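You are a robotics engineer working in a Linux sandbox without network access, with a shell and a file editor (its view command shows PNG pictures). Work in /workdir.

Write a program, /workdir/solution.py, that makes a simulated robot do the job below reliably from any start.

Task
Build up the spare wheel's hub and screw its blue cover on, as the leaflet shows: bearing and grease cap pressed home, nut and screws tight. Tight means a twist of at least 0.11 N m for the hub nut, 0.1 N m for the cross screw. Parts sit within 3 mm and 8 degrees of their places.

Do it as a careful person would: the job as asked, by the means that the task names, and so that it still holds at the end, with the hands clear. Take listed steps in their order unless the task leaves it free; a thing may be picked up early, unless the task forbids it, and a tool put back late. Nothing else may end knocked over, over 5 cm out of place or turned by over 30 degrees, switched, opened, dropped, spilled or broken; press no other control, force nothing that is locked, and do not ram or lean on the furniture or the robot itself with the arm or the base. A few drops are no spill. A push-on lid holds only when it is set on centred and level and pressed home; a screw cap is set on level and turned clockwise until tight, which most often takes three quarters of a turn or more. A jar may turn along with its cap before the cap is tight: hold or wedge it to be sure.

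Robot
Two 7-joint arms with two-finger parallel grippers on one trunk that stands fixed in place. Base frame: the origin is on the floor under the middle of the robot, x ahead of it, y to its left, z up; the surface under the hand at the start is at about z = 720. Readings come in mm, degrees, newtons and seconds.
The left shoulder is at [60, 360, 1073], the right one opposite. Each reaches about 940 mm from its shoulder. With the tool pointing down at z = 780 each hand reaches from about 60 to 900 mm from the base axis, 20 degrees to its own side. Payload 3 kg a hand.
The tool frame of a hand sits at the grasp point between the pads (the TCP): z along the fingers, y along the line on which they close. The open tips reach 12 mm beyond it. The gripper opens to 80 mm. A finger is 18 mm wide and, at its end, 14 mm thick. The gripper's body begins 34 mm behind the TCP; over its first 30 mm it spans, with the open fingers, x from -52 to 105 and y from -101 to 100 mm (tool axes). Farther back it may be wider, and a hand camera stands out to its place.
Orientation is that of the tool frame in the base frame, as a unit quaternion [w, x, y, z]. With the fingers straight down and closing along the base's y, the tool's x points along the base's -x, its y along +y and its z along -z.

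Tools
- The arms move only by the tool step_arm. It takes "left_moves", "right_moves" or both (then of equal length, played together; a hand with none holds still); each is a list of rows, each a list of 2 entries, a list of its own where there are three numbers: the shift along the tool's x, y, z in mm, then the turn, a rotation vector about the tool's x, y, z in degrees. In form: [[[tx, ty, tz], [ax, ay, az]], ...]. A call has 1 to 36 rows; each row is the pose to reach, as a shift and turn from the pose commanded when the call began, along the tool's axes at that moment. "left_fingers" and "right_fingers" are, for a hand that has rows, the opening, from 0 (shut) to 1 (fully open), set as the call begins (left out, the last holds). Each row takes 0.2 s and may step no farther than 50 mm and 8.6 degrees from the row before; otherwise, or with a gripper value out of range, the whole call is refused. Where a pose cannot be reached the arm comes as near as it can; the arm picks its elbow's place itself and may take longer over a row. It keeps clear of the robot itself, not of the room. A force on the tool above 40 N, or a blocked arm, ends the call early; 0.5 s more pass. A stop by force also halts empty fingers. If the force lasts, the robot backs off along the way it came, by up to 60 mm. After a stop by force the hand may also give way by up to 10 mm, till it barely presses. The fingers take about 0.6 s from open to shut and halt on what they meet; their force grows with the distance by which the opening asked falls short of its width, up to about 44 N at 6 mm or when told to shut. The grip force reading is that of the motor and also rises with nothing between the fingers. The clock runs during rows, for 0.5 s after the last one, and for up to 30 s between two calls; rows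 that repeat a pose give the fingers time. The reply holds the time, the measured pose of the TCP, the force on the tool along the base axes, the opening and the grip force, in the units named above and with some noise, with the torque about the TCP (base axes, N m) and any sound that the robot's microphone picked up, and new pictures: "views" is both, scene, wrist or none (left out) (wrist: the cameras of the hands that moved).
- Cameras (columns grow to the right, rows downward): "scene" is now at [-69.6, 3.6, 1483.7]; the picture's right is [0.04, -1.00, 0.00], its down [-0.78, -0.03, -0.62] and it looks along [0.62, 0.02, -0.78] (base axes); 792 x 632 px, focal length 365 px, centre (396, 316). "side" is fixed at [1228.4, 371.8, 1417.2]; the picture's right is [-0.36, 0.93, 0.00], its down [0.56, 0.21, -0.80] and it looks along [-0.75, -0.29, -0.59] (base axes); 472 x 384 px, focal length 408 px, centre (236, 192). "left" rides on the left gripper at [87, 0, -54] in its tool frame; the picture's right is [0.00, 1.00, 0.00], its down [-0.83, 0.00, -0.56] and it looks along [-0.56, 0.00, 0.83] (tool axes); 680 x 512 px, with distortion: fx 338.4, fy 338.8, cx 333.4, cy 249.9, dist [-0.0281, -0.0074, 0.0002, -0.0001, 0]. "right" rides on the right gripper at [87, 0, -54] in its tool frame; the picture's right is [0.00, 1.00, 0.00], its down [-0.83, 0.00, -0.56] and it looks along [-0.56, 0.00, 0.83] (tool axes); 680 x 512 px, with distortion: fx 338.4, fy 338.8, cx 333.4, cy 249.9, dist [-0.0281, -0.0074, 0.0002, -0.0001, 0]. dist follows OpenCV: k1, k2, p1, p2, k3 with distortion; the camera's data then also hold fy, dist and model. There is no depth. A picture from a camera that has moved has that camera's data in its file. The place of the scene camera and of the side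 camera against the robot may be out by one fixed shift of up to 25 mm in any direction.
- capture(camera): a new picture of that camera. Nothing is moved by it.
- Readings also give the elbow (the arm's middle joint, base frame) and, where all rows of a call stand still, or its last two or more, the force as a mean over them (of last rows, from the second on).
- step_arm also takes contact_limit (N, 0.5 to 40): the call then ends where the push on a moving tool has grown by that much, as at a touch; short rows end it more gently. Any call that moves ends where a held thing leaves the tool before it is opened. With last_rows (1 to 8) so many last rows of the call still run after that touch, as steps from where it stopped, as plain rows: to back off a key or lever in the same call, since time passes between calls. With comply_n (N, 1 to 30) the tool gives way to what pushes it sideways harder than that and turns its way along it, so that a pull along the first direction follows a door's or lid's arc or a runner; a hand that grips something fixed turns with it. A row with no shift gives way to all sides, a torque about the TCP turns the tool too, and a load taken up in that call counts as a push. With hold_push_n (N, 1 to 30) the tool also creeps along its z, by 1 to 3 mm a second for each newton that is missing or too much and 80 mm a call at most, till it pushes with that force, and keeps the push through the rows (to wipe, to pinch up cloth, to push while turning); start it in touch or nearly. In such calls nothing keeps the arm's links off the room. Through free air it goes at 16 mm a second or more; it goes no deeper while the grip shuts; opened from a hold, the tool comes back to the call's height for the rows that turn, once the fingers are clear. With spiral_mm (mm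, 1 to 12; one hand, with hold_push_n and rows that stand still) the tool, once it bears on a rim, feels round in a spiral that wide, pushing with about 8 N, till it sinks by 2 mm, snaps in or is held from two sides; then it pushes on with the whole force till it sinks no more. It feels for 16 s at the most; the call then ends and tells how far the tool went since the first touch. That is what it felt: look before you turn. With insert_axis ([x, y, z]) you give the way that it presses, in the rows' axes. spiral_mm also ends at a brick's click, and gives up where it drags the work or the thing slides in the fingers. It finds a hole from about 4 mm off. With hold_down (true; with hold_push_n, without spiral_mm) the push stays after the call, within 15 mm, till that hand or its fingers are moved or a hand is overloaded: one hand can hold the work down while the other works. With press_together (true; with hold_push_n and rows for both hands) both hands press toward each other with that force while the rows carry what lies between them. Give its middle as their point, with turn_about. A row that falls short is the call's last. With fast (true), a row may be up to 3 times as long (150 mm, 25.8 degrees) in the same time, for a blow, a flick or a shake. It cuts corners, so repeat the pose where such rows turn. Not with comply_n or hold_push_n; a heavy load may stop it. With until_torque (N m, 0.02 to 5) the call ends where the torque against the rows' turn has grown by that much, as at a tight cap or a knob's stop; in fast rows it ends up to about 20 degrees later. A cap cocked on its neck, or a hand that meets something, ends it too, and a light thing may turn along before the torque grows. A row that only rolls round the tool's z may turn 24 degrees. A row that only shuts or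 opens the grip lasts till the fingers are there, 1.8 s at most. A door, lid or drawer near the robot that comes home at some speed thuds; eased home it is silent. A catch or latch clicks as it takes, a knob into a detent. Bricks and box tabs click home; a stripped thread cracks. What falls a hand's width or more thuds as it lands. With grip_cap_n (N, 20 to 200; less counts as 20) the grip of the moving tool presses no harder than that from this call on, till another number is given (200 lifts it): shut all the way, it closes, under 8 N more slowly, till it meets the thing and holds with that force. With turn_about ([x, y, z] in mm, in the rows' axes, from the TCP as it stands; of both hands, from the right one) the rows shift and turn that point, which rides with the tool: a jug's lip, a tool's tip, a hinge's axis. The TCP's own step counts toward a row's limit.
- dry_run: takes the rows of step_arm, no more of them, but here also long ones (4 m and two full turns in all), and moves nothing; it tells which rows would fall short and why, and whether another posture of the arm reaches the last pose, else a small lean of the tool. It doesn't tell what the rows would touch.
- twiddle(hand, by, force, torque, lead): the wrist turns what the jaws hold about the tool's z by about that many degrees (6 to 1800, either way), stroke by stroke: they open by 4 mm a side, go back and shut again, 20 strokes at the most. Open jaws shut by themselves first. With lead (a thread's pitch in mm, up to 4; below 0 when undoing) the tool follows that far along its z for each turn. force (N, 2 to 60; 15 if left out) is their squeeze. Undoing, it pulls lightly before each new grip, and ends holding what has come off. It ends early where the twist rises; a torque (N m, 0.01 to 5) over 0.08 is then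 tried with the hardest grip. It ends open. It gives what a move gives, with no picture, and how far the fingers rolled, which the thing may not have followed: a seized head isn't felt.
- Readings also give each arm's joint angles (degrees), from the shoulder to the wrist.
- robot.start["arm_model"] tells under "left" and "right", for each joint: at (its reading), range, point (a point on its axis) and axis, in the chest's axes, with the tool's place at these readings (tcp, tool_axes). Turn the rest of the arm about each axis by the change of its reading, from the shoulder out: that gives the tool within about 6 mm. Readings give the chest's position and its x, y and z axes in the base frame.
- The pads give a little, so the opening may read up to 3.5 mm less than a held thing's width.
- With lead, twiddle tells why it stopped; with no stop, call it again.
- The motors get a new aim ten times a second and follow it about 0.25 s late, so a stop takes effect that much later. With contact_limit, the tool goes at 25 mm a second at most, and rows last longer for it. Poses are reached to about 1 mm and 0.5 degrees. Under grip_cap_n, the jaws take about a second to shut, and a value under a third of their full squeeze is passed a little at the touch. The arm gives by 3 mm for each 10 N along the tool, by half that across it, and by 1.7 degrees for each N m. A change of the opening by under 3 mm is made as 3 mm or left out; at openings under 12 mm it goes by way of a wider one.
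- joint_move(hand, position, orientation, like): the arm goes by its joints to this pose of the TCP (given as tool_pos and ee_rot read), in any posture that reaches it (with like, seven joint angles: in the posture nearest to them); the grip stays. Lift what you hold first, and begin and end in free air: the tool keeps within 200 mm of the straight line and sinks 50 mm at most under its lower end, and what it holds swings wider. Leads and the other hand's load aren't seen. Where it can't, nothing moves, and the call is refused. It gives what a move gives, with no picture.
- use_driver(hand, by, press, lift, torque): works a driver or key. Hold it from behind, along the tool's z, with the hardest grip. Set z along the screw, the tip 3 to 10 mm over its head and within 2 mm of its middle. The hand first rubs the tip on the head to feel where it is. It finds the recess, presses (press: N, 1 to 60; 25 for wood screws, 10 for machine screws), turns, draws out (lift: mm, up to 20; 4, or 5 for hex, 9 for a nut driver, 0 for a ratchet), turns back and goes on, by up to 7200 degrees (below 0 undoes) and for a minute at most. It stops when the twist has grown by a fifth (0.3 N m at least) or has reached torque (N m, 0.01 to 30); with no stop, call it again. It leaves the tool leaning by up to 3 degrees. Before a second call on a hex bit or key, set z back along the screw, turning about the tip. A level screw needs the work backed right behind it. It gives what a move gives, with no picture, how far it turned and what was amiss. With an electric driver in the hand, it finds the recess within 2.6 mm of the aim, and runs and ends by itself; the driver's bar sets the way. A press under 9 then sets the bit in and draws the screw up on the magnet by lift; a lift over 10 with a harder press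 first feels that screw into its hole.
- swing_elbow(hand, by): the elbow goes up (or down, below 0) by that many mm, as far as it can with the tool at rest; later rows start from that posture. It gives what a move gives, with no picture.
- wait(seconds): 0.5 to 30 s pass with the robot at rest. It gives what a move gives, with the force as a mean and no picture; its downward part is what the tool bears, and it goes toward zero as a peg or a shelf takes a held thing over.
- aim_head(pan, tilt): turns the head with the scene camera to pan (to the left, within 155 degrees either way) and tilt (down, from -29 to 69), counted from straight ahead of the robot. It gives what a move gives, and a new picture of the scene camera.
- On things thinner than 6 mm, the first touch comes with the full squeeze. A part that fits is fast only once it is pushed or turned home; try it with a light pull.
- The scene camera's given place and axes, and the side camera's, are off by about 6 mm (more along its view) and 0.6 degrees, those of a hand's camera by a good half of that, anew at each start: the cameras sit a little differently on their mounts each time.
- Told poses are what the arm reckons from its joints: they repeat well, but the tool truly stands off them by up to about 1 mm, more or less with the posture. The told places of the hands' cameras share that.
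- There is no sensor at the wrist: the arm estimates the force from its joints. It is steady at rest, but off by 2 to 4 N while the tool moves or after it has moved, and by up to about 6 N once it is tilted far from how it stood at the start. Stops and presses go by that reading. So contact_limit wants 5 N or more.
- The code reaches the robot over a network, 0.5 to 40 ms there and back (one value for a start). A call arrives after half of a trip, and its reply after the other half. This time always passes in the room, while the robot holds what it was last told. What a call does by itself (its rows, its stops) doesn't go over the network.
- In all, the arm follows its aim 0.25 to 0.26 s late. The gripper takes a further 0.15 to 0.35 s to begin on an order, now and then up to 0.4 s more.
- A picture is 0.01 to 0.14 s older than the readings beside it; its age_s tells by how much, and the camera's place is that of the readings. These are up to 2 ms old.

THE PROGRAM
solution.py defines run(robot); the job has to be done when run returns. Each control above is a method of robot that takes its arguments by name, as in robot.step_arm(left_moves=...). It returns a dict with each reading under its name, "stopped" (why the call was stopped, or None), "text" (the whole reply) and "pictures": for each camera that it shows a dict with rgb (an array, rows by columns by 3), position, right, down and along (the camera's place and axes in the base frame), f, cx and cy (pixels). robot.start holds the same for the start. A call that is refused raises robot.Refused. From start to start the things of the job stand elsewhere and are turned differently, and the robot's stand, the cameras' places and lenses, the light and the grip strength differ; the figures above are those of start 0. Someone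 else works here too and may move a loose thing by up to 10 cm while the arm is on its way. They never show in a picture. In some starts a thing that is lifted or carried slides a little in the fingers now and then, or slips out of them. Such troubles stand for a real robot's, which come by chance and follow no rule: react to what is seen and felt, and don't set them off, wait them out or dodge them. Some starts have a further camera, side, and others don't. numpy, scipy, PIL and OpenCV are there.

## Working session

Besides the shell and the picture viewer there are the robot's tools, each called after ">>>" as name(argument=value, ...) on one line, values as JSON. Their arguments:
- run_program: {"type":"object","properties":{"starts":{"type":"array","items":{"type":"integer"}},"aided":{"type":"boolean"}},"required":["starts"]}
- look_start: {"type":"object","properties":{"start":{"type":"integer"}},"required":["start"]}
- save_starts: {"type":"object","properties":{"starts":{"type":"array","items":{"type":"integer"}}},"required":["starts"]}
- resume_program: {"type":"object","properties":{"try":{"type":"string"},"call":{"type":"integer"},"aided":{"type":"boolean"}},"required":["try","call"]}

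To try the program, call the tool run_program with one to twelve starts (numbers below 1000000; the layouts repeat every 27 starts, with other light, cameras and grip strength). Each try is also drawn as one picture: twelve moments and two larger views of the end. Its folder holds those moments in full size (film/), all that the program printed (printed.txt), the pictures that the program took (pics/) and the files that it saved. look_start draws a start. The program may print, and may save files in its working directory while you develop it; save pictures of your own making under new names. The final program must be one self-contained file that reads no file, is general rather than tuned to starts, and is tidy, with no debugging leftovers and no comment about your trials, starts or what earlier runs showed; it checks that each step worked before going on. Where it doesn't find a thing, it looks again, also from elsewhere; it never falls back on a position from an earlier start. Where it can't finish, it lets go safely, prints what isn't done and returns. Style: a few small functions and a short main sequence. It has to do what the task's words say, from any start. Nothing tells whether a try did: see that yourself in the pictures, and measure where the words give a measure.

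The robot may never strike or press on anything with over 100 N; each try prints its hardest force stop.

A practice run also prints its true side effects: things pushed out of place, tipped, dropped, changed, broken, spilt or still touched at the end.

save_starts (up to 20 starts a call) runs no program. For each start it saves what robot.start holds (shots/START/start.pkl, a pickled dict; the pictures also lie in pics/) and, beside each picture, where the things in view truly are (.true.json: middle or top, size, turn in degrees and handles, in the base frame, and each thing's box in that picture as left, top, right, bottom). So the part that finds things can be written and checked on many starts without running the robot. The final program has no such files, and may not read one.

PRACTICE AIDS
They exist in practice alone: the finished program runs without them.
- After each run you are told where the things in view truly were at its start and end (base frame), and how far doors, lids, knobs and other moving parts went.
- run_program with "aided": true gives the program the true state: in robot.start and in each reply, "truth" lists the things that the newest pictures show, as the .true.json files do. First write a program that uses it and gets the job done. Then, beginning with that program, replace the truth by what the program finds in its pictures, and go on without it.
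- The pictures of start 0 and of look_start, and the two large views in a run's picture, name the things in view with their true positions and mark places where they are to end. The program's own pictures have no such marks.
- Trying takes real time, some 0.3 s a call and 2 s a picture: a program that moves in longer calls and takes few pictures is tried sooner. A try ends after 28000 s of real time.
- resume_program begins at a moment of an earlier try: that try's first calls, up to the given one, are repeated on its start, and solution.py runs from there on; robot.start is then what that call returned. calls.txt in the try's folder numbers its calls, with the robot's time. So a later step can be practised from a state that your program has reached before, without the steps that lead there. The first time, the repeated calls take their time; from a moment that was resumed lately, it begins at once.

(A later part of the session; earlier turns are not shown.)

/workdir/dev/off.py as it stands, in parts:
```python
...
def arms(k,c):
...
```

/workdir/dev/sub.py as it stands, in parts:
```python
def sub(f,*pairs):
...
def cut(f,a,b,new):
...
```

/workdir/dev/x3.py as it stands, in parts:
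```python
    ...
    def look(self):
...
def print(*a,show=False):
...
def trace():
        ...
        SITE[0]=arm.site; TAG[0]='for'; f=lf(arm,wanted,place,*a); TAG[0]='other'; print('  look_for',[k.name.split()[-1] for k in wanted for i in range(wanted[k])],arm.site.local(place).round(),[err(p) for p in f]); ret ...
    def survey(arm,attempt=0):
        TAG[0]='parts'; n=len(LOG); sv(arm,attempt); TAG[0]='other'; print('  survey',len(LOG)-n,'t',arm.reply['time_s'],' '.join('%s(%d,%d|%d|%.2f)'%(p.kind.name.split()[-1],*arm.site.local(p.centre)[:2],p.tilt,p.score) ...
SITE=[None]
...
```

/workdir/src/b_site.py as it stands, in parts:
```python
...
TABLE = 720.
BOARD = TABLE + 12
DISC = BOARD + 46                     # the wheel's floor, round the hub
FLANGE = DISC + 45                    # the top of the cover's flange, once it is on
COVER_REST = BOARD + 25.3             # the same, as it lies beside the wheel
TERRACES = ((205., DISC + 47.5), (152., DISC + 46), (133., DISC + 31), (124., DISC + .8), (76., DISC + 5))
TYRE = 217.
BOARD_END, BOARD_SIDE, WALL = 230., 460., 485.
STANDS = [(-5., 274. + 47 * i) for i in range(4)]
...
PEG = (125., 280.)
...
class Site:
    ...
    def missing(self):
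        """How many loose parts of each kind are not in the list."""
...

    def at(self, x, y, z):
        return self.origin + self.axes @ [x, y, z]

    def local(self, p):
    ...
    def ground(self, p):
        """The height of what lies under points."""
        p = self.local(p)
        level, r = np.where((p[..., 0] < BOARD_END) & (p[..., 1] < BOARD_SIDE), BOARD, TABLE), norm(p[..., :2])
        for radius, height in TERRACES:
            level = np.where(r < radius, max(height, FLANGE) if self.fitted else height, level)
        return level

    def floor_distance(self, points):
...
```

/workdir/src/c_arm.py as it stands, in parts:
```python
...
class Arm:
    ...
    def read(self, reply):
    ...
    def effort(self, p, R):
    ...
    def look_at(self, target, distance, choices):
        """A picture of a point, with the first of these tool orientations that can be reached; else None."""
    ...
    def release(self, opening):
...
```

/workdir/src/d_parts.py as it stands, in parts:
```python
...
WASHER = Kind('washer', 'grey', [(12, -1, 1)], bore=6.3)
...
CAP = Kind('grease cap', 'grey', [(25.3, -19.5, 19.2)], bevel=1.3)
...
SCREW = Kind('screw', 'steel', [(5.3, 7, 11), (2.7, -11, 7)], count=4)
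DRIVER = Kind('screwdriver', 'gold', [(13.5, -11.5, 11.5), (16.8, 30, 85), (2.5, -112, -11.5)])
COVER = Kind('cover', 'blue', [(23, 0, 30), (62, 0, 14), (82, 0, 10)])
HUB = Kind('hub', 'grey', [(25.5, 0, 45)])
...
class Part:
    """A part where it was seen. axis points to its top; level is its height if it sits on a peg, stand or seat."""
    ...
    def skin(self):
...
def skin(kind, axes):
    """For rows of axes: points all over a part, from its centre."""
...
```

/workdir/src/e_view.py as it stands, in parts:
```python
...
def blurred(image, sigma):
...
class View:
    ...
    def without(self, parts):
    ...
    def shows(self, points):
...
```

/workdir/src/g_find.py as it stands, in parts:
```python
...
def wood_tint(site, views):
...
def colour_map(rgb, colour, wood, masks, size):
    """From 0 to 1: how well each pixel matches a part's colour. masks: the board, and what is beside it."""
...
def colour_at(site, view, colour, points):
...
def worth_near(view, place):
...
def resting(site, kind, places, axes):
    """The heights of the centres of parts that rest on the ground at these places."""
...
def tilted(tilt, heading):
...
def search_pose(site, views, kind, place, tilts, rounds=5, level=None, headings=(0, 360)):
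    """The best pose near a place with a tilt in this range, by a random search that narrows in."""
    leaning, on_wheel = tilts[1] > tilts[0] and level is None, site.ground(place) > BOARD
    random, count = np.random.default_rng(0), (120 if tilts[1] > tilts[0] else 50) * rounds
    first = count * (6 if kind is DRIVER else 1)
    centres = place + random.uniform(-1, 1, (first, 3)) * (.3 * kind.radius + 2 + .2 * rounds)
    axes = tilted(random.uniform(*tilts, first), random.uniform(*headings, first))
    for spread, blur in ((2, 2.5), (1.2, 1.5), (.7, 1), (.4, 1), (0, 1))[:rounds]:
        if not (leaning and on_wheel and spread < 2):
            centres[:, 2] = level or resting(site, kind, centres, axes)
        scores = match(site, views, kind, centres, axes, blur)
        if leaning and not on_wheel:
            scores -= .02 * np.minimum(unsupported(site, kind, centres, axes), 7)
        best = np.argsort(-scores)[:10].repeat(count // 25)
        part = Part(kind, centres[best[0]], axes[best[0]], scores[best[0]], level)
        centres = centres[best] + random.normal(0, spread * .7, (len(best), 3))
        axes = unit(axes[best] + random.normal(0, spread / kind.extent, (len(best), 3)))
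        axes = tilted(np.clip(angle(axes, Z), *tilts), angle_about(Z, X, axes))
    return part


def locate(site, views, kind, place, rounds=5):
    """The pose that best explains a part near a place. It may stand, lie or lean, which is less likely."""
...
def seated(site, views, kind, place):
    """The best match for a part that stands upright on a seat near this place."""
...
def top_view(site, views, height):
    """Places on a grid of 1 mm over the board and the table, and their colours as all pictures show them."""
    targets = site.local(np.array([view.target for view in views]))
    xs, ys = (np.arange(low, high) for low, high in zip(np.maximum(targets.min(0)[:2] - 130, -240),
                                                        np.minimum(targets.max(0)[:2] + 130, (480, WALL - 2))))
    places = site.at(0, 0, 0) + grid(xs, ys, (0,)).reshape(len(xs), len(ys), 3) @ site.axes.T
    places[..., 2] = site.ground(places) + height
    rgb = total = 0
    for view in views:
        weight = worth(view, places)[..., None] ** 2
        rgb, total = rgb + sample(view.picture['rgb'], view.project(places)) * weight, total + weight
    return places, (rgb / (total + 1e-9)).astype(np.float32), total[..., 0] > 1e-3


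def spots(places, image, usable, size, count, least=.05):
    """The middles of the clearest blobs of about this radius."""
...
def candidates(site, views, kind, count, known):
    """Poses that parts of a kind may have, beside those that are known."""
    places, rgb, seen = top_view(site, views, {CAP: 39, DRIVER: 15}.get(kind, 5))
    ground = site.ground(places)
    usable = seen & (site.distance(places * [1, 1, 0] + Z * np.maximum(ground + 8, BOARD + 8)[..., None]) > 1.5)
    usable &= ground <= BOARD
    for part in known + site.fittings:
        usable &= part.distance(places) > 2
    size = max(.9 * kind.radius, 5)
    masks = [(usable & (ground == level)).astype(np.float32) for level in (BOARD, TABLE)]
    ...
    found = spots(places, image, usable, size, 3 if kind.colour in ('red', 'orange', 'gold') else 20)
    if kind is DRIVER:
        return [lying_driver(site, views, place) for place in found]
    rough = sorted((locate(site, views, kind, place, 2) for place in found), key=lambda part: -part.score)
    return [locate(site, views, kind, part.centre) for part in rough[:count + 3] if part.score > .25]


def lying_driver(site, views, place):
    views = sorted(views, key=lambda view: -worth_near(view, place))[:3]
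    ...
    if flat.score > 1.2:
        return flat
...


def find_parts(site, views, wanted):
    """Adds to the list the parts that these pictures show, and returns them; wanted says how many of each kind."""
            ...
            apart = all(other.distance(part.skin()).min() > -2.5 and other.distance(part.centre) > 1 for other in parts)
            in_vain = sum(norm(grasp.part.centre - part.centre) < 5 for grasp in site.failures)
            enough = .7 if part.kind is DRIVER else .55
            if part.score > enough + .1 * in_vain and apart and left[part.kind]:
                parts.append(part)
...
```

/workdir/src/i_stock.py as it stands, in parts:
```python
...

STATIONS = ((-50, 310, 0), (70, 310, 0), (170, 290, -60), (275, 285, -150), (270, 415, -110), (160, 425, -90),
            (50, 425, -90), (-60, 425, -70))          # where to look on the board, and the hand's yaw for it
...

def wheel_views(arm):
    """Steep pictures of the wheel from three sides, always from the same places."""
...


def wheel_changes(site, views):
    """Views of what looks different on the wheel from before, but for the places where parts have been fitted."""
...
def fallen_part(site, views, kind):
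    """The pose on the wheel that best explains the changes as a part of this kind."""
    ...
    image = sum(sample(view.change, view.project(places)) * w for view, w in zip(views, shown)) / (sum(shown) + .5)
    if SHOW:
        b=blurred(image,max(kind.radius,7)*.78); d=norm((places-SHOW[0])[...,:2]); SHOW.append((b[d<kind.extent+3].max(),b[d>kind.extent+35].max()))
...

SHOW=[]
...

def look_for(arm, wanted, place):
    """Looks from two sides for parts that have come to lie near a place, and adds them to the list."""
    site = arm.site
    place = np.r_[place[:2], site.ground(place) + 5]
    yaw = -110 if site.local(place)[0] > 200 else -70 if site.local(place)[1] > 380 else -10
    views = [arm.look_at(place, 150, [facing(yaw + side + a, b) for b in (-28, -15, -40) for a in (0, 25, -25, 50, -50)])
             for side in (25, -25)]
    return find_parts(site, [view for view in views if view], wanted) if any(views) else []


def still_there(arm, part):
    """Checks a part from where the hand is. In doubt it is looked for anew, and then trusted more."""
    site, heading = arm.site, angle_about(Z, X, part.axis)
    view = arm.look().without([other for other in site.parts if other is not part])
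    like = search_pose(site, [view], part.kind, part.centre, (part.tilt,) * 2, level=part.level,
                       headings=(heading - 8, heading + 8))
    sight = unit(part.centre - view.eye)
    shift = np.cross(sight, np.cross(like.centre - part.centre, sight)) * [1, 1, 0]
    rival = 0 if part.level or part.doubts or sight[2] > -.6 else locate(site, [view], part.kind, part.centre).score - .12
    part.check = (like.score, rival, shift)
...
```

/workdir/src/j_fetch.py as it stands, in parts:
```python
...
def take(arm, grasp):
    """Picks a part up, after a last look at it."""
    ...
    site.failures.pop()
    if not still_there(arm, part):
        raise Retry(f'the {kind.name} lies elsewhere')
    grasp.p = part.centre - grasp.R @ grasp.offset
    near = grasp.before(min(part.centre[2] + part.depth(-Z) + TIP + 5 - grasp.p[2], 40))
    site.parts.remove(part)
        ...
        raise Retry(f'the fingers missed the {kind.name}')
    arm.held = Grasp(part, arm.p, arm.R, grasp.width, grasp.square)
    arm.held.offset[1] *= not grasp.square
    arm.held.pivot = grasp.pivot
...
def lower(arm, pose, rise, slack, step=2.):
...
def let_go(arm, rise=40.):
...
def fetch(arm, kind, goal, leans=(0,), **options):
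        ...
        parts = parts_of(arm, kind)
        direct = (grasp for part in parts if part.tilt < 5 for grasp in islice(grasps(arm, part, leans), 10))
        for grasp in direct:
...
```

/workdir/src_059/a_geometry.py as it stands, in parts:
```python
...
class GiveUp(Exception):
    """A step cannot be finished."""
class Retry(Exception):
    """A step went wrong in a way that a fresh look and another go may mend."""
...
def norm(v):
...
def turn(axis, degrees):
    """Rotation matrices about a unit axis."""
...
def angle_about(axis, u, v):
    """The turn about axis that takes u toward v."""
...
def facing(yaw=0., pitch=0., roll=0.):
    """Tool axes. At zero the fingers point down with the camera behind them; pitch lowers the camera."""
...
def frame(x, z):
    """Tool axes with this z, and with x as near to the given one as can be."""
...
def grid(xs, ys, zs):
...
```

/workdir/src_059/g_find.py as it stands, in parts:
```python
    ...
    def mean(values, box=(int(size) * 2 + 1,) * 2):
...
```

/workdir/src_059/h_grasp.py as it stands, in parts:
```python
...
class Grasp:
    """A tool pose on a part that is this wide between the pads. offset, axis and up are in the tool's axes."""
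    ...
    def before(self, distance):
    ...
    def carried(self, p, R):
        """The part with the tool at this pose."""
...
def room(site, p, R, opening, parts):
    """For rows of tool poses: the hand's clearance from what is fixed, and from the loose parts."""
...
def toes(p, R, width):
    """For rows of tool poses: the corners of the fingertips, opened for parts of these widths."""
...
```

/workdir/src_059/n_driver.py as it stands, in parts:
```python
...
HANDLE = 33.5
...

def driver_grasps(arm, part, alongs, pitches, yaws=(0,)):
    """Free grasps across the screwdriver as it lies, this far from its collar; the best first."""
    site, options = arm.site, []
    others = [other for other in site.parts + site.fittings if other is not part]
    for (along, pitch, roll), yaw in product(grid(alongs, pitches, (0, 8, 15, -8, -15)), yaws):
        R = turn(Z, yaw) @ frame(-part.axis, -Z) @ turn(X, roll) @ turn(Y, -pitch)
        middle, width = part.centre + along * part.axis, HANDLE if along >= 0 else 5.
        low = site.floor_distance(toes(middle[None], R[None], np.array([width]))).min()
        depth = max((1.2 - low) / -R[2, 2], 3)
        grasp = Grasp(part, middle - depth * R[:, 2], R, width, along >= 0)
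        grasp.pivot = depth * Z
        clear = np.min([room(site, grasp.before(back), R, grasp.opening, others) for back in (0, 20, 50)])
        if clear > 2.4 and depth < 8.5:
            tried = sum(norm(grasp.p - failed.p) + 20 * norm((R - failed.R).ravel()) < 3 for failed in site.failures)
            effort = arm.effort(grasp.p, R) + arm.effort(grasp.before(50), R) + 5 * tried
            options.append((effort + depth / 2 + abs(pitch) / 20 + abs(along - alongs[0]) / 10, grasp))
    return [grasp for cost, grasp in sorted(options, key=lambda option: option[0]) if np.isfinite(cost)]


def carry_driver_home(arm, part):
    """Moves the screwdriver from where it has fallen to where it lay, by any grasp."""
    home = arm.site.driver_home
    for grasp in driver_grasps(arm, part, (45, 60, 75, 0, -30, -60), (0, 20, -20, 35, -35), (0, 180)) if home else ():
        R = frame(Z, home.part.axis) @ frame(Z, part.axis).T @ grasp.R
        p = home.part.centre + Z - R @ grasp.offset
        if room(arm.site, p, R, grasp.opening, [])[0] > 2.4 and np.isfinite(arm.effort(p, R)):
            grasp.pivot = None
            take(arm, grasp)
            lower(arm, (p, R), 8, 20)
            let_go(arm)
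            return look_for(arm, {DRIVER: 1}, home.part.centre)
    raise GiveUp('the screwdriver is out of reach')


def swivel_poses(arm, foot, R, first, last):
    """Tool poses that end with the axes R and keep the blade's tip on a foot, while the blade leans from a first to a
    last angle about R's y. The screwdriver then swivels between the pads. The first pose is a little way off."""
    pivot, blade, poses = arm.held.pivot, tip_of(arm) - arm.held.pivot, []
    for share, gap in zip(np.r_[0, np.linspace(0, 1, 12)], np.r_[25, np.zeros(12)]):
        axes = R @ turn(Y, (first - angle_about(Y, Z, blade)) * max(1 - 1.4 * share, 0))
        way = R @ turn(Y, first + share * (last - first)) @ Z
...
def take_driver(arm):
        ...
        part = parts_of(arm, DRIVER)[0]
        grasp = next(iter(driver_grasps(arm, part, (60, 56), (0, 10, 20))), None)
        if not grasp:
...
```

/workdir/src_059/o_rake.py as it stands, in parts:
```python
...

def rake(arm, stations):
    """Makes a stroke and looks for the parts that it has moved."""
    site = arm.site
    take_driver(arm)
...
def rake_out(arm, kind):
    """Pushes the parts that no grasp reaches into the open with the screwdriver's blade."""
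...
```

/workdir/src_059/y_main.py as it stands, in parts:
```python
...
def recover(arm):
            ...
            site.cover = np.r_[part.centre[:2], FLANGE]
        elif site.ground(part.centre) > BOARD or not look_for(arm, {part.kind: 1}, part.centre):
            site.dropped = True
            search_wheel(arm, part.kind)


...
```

```bash
cd /workdir; cat > /tmp/ed.py <<'E'
exec(open('/workdir/dev/sub.py').read())
sub('b_site.py','''TYRE = 217.
''','''DOME = ((152., FLANGE + 1), (80., FLANGE + 8), (65., FLANGE + 13), (45., FLANGE + 15), (23., FLANGE + 30))
TYRE = 217.
''','''        for radius, height in TERRACES:
            level = np.where(r < radius, max(height, FLANGE) if self.fitted else height, level)
''','''        for radius, height in TERRACES[:1] + DOME if self.fitted else TERRACES:
            level = np.where(r < radius, height, level)
''','''TERRACES = (''','''# the height of the wheel's top within each radius, bare and with the cover on
TERRACES = (''')
sub('d_parts.py','(82, 0, 10)])','(82, 0, 10), (132, -3, -1)])')
sub('g_find.py','''    leaning, on_wheel = tilts[1] > tilts[0] and level is None, site.ground(place) > BOARD
    random, count = np.random.default_rng(0), (120 if tilts[1] > tilts[0] else 50) * rounds
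    first = count * (6 if kind is DRIVER else 1)
    centres = place + random.uniform(-1, 1, (first, 3)) * (.3 * kind.radius + 2 + .2 * rounds)
''','''    leaning = tilts[1] > tilts[0] and level is None
    afloat = leaning and (kind is DRIVER or site.ground(place) > BOARD)
    random, count = np.random.default_rng(0), (120 if tilts[1] > tilts[0] else 50) * rounds
    first, reach = count * (8 if kind is DRIVER else 1), .3 * kind.radius + 2 + .2 * rounds
    centres = place + random.uniform(-1, 1, (first, 3)) * (2 if afloat and kind is DRIVER else reach)
''','''        if not (leaning and on_wheel and spread < 2):
''','''        if not afloat or spread == 2 and kind is not DRIVER:
''','''        if leaning and not on_wheel:
''','''        if leaning and not afloat:
''','spread / kind.extent','spread / min(kind.extent, 60)',
'''    xs, ys = (np.arange(low, high) for low, high in zip(np.maximum(targets.min(0)[:2] - 130, -240),
                                                        np.minimum(targets.max(0)[:2] + 130, (480, WALL - 2))))
''','''    reach = .7 * norm(views[0].eye - views[0].target) + 10
    xs, ys = (np.arange(low, high) for low, high in zip(np.maximum(targets.min(0)[:2] - reach, (-300, -600)),
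                                                        np.minimum(targets.max(0)[:2] + reach, (480, WALL - 2))))
''','''    places, rgb, seen = top_view(site, views, {CAP: 39, DRIVER: 15}.get(kind, 5))
''','''    if kind is DRIVER:
        return [lying_driver(site, views, place) for place in yellow_spots(site, views)]
    places, rgb, seen = top_view(site, views, 39 if kind is CAP else 5)
''','''    if kind is DRIVER:
        return [lying_driver(site, views, place) for place in found]
    rough''','''    rough''')
cut('g_find.py','def lying_driver(','def find_parts(','''def yellow_spots(site, views):
    """Places where the screwdriver's collar may be."""
    places, rgb, seen = top_view(site, views, 15)
    return spots(places, colour_map(blurred(rgb, .7), 'gold', site.wood, None, None), seen, 12, 2, .15)


def lying_driver(site, views, place):
    """The screwdriver with its collar near a place. If it does not lie flat, the collar is where all see yellow."""
    views = sorted(views, key=lambda view: -worth_near(view, place))[:3]
    flat = search_pose(site, views, DRIVER, place, (86.5, 87), level=site.ground(place) + 12.3)
    if flat.score > 1.2 and site.ground(place) <= BOARD:
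        return flat
    places = place * [1, 1, 0] + grid(*[np.arange(-45, 46, 3)] * 2, np.arange(TABLE, FLANGE + 70, 3))
    yellow = sum(colour_at(site, view, 'gold', places) for view in views)
    yellow = blurred(blurred(yellow.reshape(31, 31, -1), 1.5).reshape(31 * 31, -1, 1).repeat(1, 2), 1e-3).ravel()
    collar = places[yellow > .8 * yellow.max()].mean(0)
    return max(flat, search_pose(site, views, DRIVER, collar, (45, 135)), key=lambda part: part.score)


''')
sub('g_find.py','''    yellow = blurred(blurred(yellow.reshape(31, 31, -1), 1.5).reshape(31 * 31, -1, 1).repeat(1, 2), 1e-3).ravel()
    collar = places[yellow > .8 * yellow.max()].mean(0)
''','''    yellow = blurred(yellow.reshape(31, 31, -1), 2).ravel()
    collar = places[(yellow >= .85 * yellow.max()) & (norm(places - places[yellow.argmax()]) < 25)].mean(0)
''')
cut('i_stock.py','STATIONS = (','def wheel_views(','''# where to look, and the hand's yaw for it: on the side of the wheel where the parts lie, round the wheel, from high up
STATIONS = ((-50, 310, 0), (70, 310, 0), (170, 290, -60), (275, 285, -150), (270, 415, -110), (160, 425, -90),
            (50, 425, -90), (-60, 425, -70))
OUTSKIRTS = ((-180, 400, -70), (-180, 240, -70), (-230, 80, -140), (-210, -130, -140), (-90, -280, 40),
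             (90, -280, 40), (200, -150, 40), (220, 140, 0), (390, 240, -30), (390, 410, -60))
LOOKOUTS = ((0, 0, -40), (30, 330, -70), (260, 230, -30), (-210, 120, -110), (0, -280, 40), (210, -130, 20))


def survey(arm, stations=STATIONS):
    """Looks over the board and the table, from other sides each time, and lists the parts still to be fitted."""
    site, views, attempt = arm.site, [], arm.site.surveys % 6
    site.surveys += 1
    arm.release(80)
    for x, y, yaw in stations:
        target = site.at(x + (0, 35, -35)[attempt % 3], y, BOARD)
        yaws = yaw + (0, -35, 35)[attempt % 3] + np.array([0, -25, 25, -50, 50])
        view = arm.look_at(target, 175 + 40 * (attempt // 3), [facing(a, b) for b in (-28, -15, 0) for a in yaws])
        views += [view] if view else []
    site.wood = wood_tint(site, views)
    seats = [(SCREW, site.at(x, y, BOARD + 11)) for x, y in STANDS] + [(WASHER, site.at(*PEG, BOARD + 11))]
    parts = [seated(site, views, kind, place) for kind, place in seats if site.unfitted[kind]]
    site.parts = [part for part in site.parts if site.ground(part.centre) > BOARD]
    site.parts += [part for part in parts if part.score > .75]
    find_parts(site, views, site.missing())


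''')
cut('i_stock.py','    if SHOW:','def look_for(','''    for place in spots(places, image, places[..., 2] > DISC, 1.3 * max(kind.radius, 7), 1, .12):
        return locate(site, views, kind, locate(site, views, kind, place, 3).centre)


def search_wheel(arm, kind):
    """Looks for a part that may have fallen onto the wheel."""
    site = arm.site
    part = fallen_part(site, wheel_changes(site, wheel_views(arm)), kind)
    if part and part.score > .1 * site.in_vain(part) + .1:
        site.parts.append(part)


def search_driver(arm):
    """Looks from high up, all round the wheel, for the screwdriver's yellow collar, and then closely at it."""
    site = arm.site
    arm.release(80)
    for x, y, yaw in LOOKOUTS:
        view = arm.look_at(site.at(x, y, BOARD), 380, [facing(yaw + change, -25) for change in (0, 25, -25, 50, -50)])
        if view and any(look_for(arm, {DRIVER: 1}, place) for place in yellow_spots(site, [view])):
            return


def searches(arm, kind):
    """Ever wider searches for a part, one for each item that is drawn."""
    site = arm.site
    for attempt in range(5):
        if site.dropped and attempt % 2 == 0:
            yield search_driver(arm) if kind is DRIVER else search_wheel(arm, kind)
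        if attempt == 2 and kind not in (CAP, DRIVER):
            yield rake_out(arm, kind)
        yield survey(arm, STATIONS + OUTSKIRTS * (attempt > (0 if site.dropped else 2)))


def parts_of(arm, kind):
    """The known parts of a kind, the easiest first. Searches if there is none."""
    site = arm.site
    for _ in chain([None], searches(arm, kind)):
        parts = [part for part in site.parts if part.kind is kind]
        if parts:
            return sorted(parts, key=lambda part: part.tilt / 50 - min(part.score, 1)
                          - min(site.distance(part.centre) / 40, 1))
    raise GiveUp(f'no {kind.name} was found')


''')
cut('i_stock.py','def look_for(','    like = search_pose(','''def look_for(arm, wanted, place):
    """Looks from several sides for parts that have come to lie near a place, and adds them to the list."""
    site = arm.site
    place = np.r_[place[:2], site.ground(place) + 5]
    yaw = -110 if site.local(place)[0] > 200 else -70 if site.local(place)[1] > 380 else -10
    distance, sides, pitches = (230, (45, -25, -95), (-12, -25)) if wanted.get(DRIVER) else (150, (25, -25), (-28, -15, -40))
    views = [arm.look_at(place, distance, [facing(yaw + side + a, b) for b in pitches for a in (0, 25, -25, 50, -50)])
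             for side in sides]
    return find_parts(site, [view for view in views if view], wanted) if any(views) else []


def still_there(arm, part):
    """Checks a part from where the hand is, if it can be seen well. In doubt it is looked for anew."""
    site, heading = arm.site, angle_about(Z, X, part.axis)
    view = arm.look().without([other for other in site.parts if other is not part])
    part.check = (0, 0, Z)
    if site.ground(part.centre) > BOARD or part.kind is DRIVER and view.shows(part.centre + 8 * -part.axis[None]) < 1:
        return True
''')
sub('i_stock.py','''part.centre + 8 * -part.axis[None]''','''part.centre - 8 * part.axis[None]''')
sub('g_find.py','''            in_vain = sum(norm(grasp.part.centre - part.centre) < 5 for grasp in site.failures)
''','','.1 * in_vain and','.1 * site.in_vain(part) and')
sub('b_site.py','''    def at(self, x, y, z):''','''    def in_vain(self, part):
        """How many grasps have failed where a part is."""
        return sum(norm(grasp.part.centre - part.centre) < 5 for grasp in self.failures)

    def at(self, x, y, z):''')
sub('y_main.py','''        elif site.ground(part.centre) > BOARD or not look_for(arm, {part.kind: 1}, part.centre):
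            site.dropped = True
            search_wheel(arm, part.kind)
''','''        elif site.ground(part.centre) > BOARD or not look_for(arm, {part.kind: 1}, part.centre):
            site.dropped = True
            next(searches(arm, part.kind))
''')
sub('j_fetch.py','''    if not still_there(arm, part):
        raise Retry(f'the {kind.name} lies elsewhere')
    grasp.p = part.centre - grasp.R @ grasp.offset
''','''    grasp.p = grasp.p - part.centre
    if not still_there(arm, part):
        raise Retry(f'the {kind.name} lies elsewhere')
    grasp.p += part.centre
''','''    arm.held = Grasp(part, arm.p, arm.R, grasp.width, grasp.square)
''','''    arm.held = Grasp(grasp.carried(grasp.p, grasp.R), arm.p, arm.R, grasp.width, grasp.square)
''','''for part in parts if part.tilt < 5 for grasp''','''for part in parts if part.tilt < 5 and arm.site.ground(part.centre) <= BOARD
                  for grasp''')
cut('n_driver.py','def driver_grasps(','def swivel_poses(','''def driver_grasps(arm, part, alongs, pitches, yaws=(0,)):
    """Free grasps on the screwdriver as it lies, this far from its collar; the best first. Fingers that come down
    askew to it turn it as they shut."""
    site, options = arm.site, []
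    others = [other for other in site.parts + site.fittings if other is not part]
    for (along, pitch, roll), yaw in product(grid(alongs, pitches, (0, 8, 15, -8, -15)), yaws):
        R = turn(Z, yaw) @ frame(-part.axis, -Z) @ turn(X, roll) @ turn(Y, -pitch)
        middle, width, skew = part.centre + along * part.axis, HANDLE if along >= 0 else 5., (yaw + 90) % 180 - 90
        span = (width + 18 * abs(np.sin(np.radians(skew)))) / np.cos(np.radians(skew))
        low = site.floor_distance(toes(middle[None], R[None], np.array([span]))).min()
        depth, axis = max((1.2 - low) / -R[2, 2], 3), turn(Z, skew) @ part.axis
        if depth > 8.5 or span > 68:
            continue
        grasp = Grasp(Part(DRIVER, middle - along * axis, axis), middle - depth * R[:, 2], R, width, along >= 0)
        grasp.part, grasp.pivot, grasp.opening = part, depth * Z, span + 10
        if all(min(room(site, grasp.before(back), R, grasp.opening, others)) > 2.4 for back in (0, 20, 50)):
            tried = sum(norm(grasp.p - failed.p) + 20 * norm((R - failed.R).ravel()) < 3 for failed in site.failures)
            cost = 5 * tried + depth / 2 + (abs(pitch) + abs(skew)) / 20 + abs(along - alongs[0]) / 10
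            options.append((cost, grasp))
    options.sort(key=lambda option: option[0])
    for batch in range(0, len(options), 30):
        priced = [(cost + arm.effort(grasp.p, grasp.R) + arm.effort(grasp.before(50), grasp.R), grasp)
                  for cost, grasp in options[batch:batch + 30]]
        yield from (grasp for cost, grasp in sorted(priced, key=lambda option: option[0]) if np.isfinite(cost))


def homeward_grasp(arm, part):
    """Any grasp on the fallen screwdriver and a tool pose that lays it where it lay at first; None if there is none."""
    home = arm.site.driver_home
    for yaws in ((0, 180), (25, -25, 155, -155), (45, -45, 135, -135, 62, -62, 118, -118)) if home else ():
        for grasp in driver_grasps(arm, part, (45, 60, 75, 0, -30, -60, -90), (0, 20, -20, 35, -35), yaws):
            R = frame(Z, home.part.axis) @ frame(Z, grasp.R @ grasp.axis).T @ grasp.R
            p = home.part.centre + Z - R @ grasp.offset
            if room(arm.site, p, R, grasp.width + 10, [])[0] > 2.4 and np.isfinite(arm.effort(p, R)):
                grasp.pivot = None
                return grasp, (p, R)


def carry_driver_home(arm, part):
    """Moves the screwdriver from where it has fallen to where it lay."""
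    plan = homeward_grasp(arm, part)
    if not plan:
        raise GiveUp('the screwdriver is out of reach')
    take(arm, plan[0])
    lower(arm, plan[1], 8, 20)
    let_go(arm)
    look_for(arm, {DRIVER: 1}, arm.site.driver_home.part.centre)


''')
sub('n_driver.py','next(iter(driver_grasps(arm, part, (60, 56), (0, 10, 20))), None)','next(driver_grasps(arm, part, (60, 56), (0, 10, 20)), None)')
sub('o_rake.py','''        rake(arm, stations)
    lay_driver_back''','''        rake(arm, stations)
        swept |= site.ground(stations[0][0]) > BOARD
    lay_driver_back''')
E
python /tmp/ed.py; sed -i 's/def survey(arm,attempt=0):/def survey(arm,*a):/; s/sv(arm,attempt)/sv(arm,*a)/' dev/x3.py
cat > dev/q20.py <<'E'
exec(open('/workdir/dev/off.py').read()); cv2.setNumThreads(1)
from multiprocessing import Pool
def one(i):
    D=np.random.default_rng(i); k=int(D.choice([7,10,12,22,25])); c={7:(437.4,214.5),10:(437,165),12:(537,115),22:(587,65),25:(487,65)}[k]
    L,R,S=arms(k,c); S.leaflet=(-20,0,225); S.fitted=[Part(COVER,S.at(0,0,FLANGE))]
    h=Part(DRIVER,S.at(-100,311,BOARD+12.3),tilted(86.7,-90)); S.driver_home=next(driver_grasps(L,h,(60,56),(0,10,20)))
    while True:
        p=S.at(D.uniform(-200,330),D.uniform(120,480),0); ax=tilted(86.7,D.uniform(0,360)); p[2]=resting(S,DRIVER,p[None],ax[None])[0]; part=Part(DRIVER,p,ax)
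        if p[2]<760 and S.distance(part.skin()).min()>0: break
    t=time.time(); S.parts=[part]
    if next(driver_grasps(L,part,(60,56),(0,10,20)),None): r='direct'
    else:
        g=homeward_grasp(L,part); r='NONE' if not g else 'straight' if abs(g[0].opening-g[0].width-10)<.1 else 'skew'
    return r,S.local(p).round().astype(int).tolist(),round(angle_about(Z,X,ax)),round(time.time()-t)
with Pool(2) as P: O=P.map(one,range(100))
from collections import Counter
print(Counter(o[0] for o in O),max(o[3] for o in O)); print([o[1:3] for o in O if o[0]=='NONE'])
E
export OMP_NUM_THREADS=1 OPENBLAS_NUM_THREADS=1; time python dev/q20.py
```

```text
Counter({'direct': 73, 'skew': 11, 'straight': 9, 'NONE': 7}) 3
[([-41, 434, 747], 2), ([-199, 448, 747], -5), ([-166, 186, 747], 39), ([166, 452, 747], 171), ([167, 453, 747], -175), ([-139, 459, 746], 6), ([-180, 429, 747], 13)]
real	0m43.505s
user	1m23.830s
sys	0m0.463s
```

```bash
cd /workdir; ls; wc src/*; cat dev/mk.sh; cat dev/e12.py; cat dev/inject.py; cat dev/x3.py
```

```text
__pycache__
dev
pics
runs
shots
solution.py
src
src_049
src_053
src_054
src_059
start0
tbl.py
v
   138    726   5424 src/a_geometry.py
    98    742   5155 src/b_site.py
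   215   1360  11300 src/c_arm.py
   107    888   5572 src/d_parts.py
   167   1102   8582 src/e_view.py
    66    434   3142 src/f_wheel.py
   239   1700  12891 src/g_find.py
   132   1055   7046 src/h_grasp.py
   129    992   6941 src/i_stock.py
   169   1013   7654 src/j_fetch.py
    86    455   3342 src/k_hub.py
   117    803   5718 src/l_cover.py
    55    312   2234 src/m_screws.py
   222   1372  10158 src/n_driver.py
   117    839   5886 src/o_rake.py
    62    288   2603 src/y_main.py
  2119  14081 103648 total
#!/bin/bash
# mk.sh extra files... : src modules + extras -> solution.py
cd /workdir; cat $(ls src/[a-y]*.py) "$@" > solution.py; python -m py_compile solution.py && wc -l solution.py
FROM=None; UNTIL=99; BUDGET=2400; STRICT=False
def run(robot):
    record(); chatty(robot); counted(robot); trace()
    if FROM: L,R,d=restore(robot,FROM); first=d['step']
    else: L,R,first=Arm(robot,'left'),Arm(robot,'right'),0
    L.other,R.other=R,L; LIMIT[0]=NCALL[0]+BUDGET
    try:
        for i,(name,*step) in list(enumerate(steps(L,R)))[first:UNTIL]:
            TAG[0]='wheel' if i==0 else 'other'
            step[0](*step[1:]) if STRICT else persist(*step)
            kind=[k for k in step if isinstance(k,Kind)] or {screw_nut:[NUT],seat_bush:[BUSH],insert_screw:[SCREW],run_down:[SCREW],fit_cover:[COVER]}.get(step[0])
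            print('DONE',name,'t',L.reply['time_s'],seen(L,kind[0]) if kind else '')
            checkpoint(str(i+1),L,R,step=i+1)
        print('ALL DONE t',L.reply['time_s'],'calls',NCALL[0],show=True)
    except (GiveUp,Retry) as e: print('GIVEUP',name,e,show=True)
    finally: dump(left=(L.site.origin,L.site.yaw,L.mount))

QUOTA={BEARING:1,SPACER:1,SEAL:1,WASHER:1,NUT:1,CAP:1,BUSH:3,SCREW:3,DRIVER:2,COVER:2}
def drop(arm,way):
    kind=arm.held.part.kind; QUOTA[kind]-=1; held=arm.held; arm.held=None
    arm.move(arm.p+way,step=30,opening=min(arm.opening+12,80)); arm.lost=held.carried(arm.p,arm.R); arm.hold(5)
    print('INJECT',kind.name,arm.site.local(arm.lost.centre).round()); raise Retry('a part slipped out')
_take=take; _move=Arm.move; DICE=[None]
def dice(arm):
    if DICE[0] is None: DICE[0]=np.random.default_rng(int(arm.site.origin.sum()*1000)%100000)
    return DICE[0]
def take(arm,grasp):
    _take(arm,grasp); kind=grasp.part.kind; S=arm.site; D=dice(arm)
    if QUOTA[kind]>0 and (grasp.part.tilt<5 or kind is DRIVER) and S.ground(grasp.part.centre)<=BOARD:
        for _ in range(10):
            if kind is DRIVER: p=arm.p+[D.uniform(0,70),D.uniform(0,30),D.uniform(20,60)]; R=turn(Z,D.uniform(0,40))@arm.R; way=20*X
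            else: p=S.at(0,0,D.uniform(875,900))+D.uniform(70,200)*tilted(90,D.uniform(30,150)); R=facing(D.uniform(-90,30)); way=unit((S.at(0,0,p[2])-p))*60
            if arm.travel(p,R): drop(arm,way)
def move(self,p,R=None,step=45.,**k):
    k['step']=step
    if self.held and self.held.part.kind is COVER and QUOTA[COVER]>0 and norm((p-self.p)[:2])>100:
        _move(self,self.p+(p-self.p)*dice(self).uniform(0,.45),**k); drop(self,unit(p-self.p)*30)
    return _move(self,p,R,**k)
Arm.move=move
_wc=wheel_changes
def wheel_changes(site,views,size):
    f=_wc(site,views,size); T=[t for l in LOG[-3:] for t in l['truth'] or [] if t['name'] in KINDS and t['name']!='blue cover' and t['centre'][2]>775]
    print('  changes',[site.local(p).round().tolist() for p in f],'truth',sorted({(t['name'].split()[-1],*site.local(np.array(t['centre'])).round().astype(int).tolist(),t['tilt']) for t in T if 20<norm(site.local(np.array(t['centre']))[:2]) and min(norm(site.local(np.array(t['centre']))[:2]-np.array(POSTS)))>3})); return f

import pickle; cv2.setNumThreads(1)
try:
    import threadpoolctl; threadpoolctl.threadpool_limits(1)
except ImportError: pass
np.set_printoptions(suppress=True,precision=2,linewidth=200)
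STD=('time_s','tool_pos','ee_rot','_force','mean force','_moment','_opening','joint angles','_elbow','chest','head pan','joints allow','stops so far')
def extra(r): return ' ; '.join(l[:90] for l in r['text'].split('\n') if not any(k in l.split(':')[0] for k in STD))
def st(A,tag): print(tag,'t',A.reply['time_s'],A.p.round(1),'F',A.force,'M',A.moment,'op',A.opening,'|',extra(A.reply))
def things(r):
    t=r['truth']; return t if isinstance(t,list) else t['things']
def tell(A,names):
    r=A.robot.capture(camera=A.side)
    T=[t for t in things(r) if t['name'] in names]
    print('   truth',[(t['name'],t['centre'],t['tilt'],t['yaw']) for t in T]); return T
def must(ok):
    if not ok: raise GiveUp('move failed')
def setup(robot,k=7,c=(437.4,214.5)):
    if 'arm_model' not in robot.start:
        d=pickle.load(open('/workdir/shots/%d/start.pkl'%k,'rb')); robot.start['arm_model']=d['arm_model']
    L=Arm(robot,'left'); R=Arm(robot,'right'); S=L.site=R.site=Site(np.r_[c[:2],DISC]); return L,R,S
KINDS={'ball bearing':BEARING,'spacer':SPACER,'dust seal':SEAL,'axle washer':WASHER,'hub nut':NUT,'grease cap':CAP,'rubber bush':BUSH,'cross screw':SCREW,'cross screwdriver':DRIVER,'blue cover':COVER}
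def chatty(robot):
    jm=robot.joint_move
    def wrapped(**k):
        try:
            r=jm(**k); d=np.array(r[k['hand']+'_joint angles'])-k['like']
            if np.abs(d).max()>8: print('  POSTURE',np.round(k['like']),d.round(),str(r['stopped'])[:20])
            return r
        except robot.Refused as e: print('REFUSED',str(e)[:200],np.round(k['position']),np.round(k['like'])); raise
    robot.joint_move=wrapped

LOG=[]; TAG=['']
def record():
    def look(self):
        r=self.robot.capture(camera=self.side); pic=r['pictures'][self.side]
        LOG.append(dict(tag=TAG[0],side=self.side,pic={**pic,'rgb':cv2.imencode('.png',pic['rgb'])[1]},opening=self.opening,p=self.p,R=self.R,q=self.q,mount=self.mount,truth=things(r) if 'truth' in r else None,n=len(LOG)))
        return View(pic,self.mount,self.opening)
    Arm.look=look
def dump(**k): pickle.dump(dict(log=LOG,**k),open('data.pkl','wb'))

import builtins
OUT=[]
def print(*a,show=False):
    with open('log.txt','a') as f: builtins.print(*a,file=f)
    if show: builtins.print(*a)
NCALL=[0]; LIMIT=[2500]
def counted(robot):
    for name in ('step_arm','capture','joint_move','use_driver','wait','aim_head','twiddle','dry_run','swing_elbow'):
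        def wrap(fn):
            def g(**k):
                r=fn(**k); NCALL[0]+=1; s=str(r.get('stopped'))
                if NCALL[0]>LIMIT[0]: raise GiveUp('too many calls')
                if s!='None' and not ('as much as was' in s or 'it sank' in s) :
                    side=k.get('hand') or ('left' if 'left_moves' in k else 'right')
                    import traceback; print('STOP call',NCALL[0],s[:80],side,r[side+'_tool_pos'],r[side+'_force'],r[side+'_joint angles'],'>'.join(f.name for f in traceback.extract_stack()[-8:-1]))
                return r
            return g
        setattr(robot,name,wrap(getattr(robot,name)))
def plain(o):
    if isinstance(o,Kind): return ('KIND',o.name)
    if isinstance(o,(Part,Grasp,Site)): return ('OBJ',type(o).__name__,{k:plain(v) for k,v in o.__dict__.items() if k not in ("views","check","wheel_before")})
    if isinstance(o,list): return [plain(v) for v in o]
    if isinstance(o,dict): return ('DICT',[(plain(k),plain(v)) for k,v in o.items()])
    return o
def rich(o):
    if isinstance(o,list): return [rich(v) for v in o]
    if isinstance(o,tuple) and o and isinstance(o[0],str):
        if o[0]=='KIND': return [k for k in globals().values() if isinstance(k,Kind) and k.name==o[1]][0]
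        if o[0]=='DICT': return {rich(k):rich(v) for k,v in o[1]}
        x=Site(np.zeros(3)) if o[1]=='Site' else object.__new__(globals()[o[1]]); x.__dict__.update({k:rich(v) for k,v in o[2].items()})
        if o[1]=='Part': x.doubts=getattr(x,'doubts',0)
        return x
    return o
def checkpoint(name,L,R,**more):
    L.site.failures=[]
    L.hold()
    pickle.dump(dict(call=NCALL[0],model={k:L.robot.start[k] for k in ('arm_model','chest position','chest axes')},arms=[dict(mount=A.mount,site=plain(A.site),held=plain(A.held),lost=plain(A.lost)) for A in (L,R)],**more),open('ck_%s.pkl'%name,'wb')); print('CHECKPOINT',name,'call',NCALL[0])
def restore(robot,path):
    d=pickle.load(open('/workdir/runs/'+path,'rb')); robot.start.update(d['model']); NCALL[0]=d.get('call',0); A=[Arm(robot,'left'),Arm(robot,'right')]
    for a,s in zip(A,d['arms']): a.mount,a.site,a.held=s['mount'],rich(s['site']),rich(s['held']); a.lost=rich(s.get('lost')); a.site.dropped=bool(a.site.dropped); a.site.cover=a.site.at(15,-365,COVER_REST) if "cover" not in dict(s["site"][2]) else a.site.cover
    A[0].other,A[1].other=A[1],A[0]
    return *A,d
def nearest_truth(part,T):
    T=[t for t in T if KINDS.get(t['name']) is part.kind]
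    return min(T,key=lambda t:norm(part.centre-t['centre'])) if T else None
def seen(A,kind,tag='placed'):
    TAG[0]=tag; A.look(); T=LOG[-1]['truth']; TAG[0]='other'
    return T and [(A.site.local(np.array(t['centre'])).round(1).tolist(),t['tilt'],t['yaw']) for t in T if KINDS.get(t['name']) is kind and t['centre'][2]>775]
def trace():
    global still_there,survey,look_for
    la,sv,lf=still_there,survey,look_for
    def err(p):
        T=[t for l in LOG[-3:] for t in l['truth'] or []]; t=T and nearest_truth(p,T)
        return '%s(%d,%d|%d|%.2f)'%(p.kind.name.split()[-1],*SITE[0].local(p.centre)[:2],p.tilt,p.score)+(' err %s/%d'%((p.centre-t['centre']).round(1),t['tilt']) if t else '')
    def still_there(arm,part):
        SITE[0]=arm.site; TAG[0]='again'; f=la(arm,part); TAG[0]='other'
        print('  again t',arm.reply['time_s'],f,err(part),'%.2f %.2f'%part.check[:2],part.check[2][:2].round(1)); return f
    def look_for(arm,wanted,place,*a):
        SITE[0]=arm.site; TAG[0]='for'; f=lf(arm,wanted,place,*a); TAG[0]='other'; print('  look_for',[k.name.split()[-1] for k in wanted for i in range(wanted[k])],arm.site.local(place).round(),[err(p) for p in f]); return f
    def survey(arm,*a):
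        TAG[0]='parts'; n=len(LOG); sv(arm,*a); TAG[0]='other'; print('  survey',len(LOG)-n,'t',arm.reply['time_s'],' '.join('%s(%d,%d|%d|%.2f)'%(p.kind.name.split()[-1],*arm.site.local(p.centre)[:2],p.tilt,p.score) for p in arm.site.parts))
SITE=[None]
def watch(A):
    TAG[0]='rake'; A.look(); T=LOG[-1]['truth'] or []; TAG[0]='other'; S=A.site
    print('   tip',S.local(A.p+A.R@tip_of(A)).round(1),'F',A.force,str(A.stopped)[:40],' '.join('%s(%d,%d,%d|%d,%d)'%(t['name'].split()[-1][:4],*(S.local(np.array(t['centre']))-[0,0,700]).round(),t['tilt'],t['yaw']) for t in T if t['name'] in KINDS and norm(np.array(t['centre'])-A.p-A.R@tip_of(A))<60))

def pose_of(A):
    TAG[0]='driver'; A.look(); T=LOG[-1]['truth'] or []; TAG[0]='other'
    for t in T:
        if 'driver' in t['name']: print('   driver mid in tool',((np.array(t['centre'])-A.p)@A.R).round(1),'model',(A.held.offset-13.3*A.held.axis).round(1),'op',A.opening,t['tilt'],t['yaw'])
```

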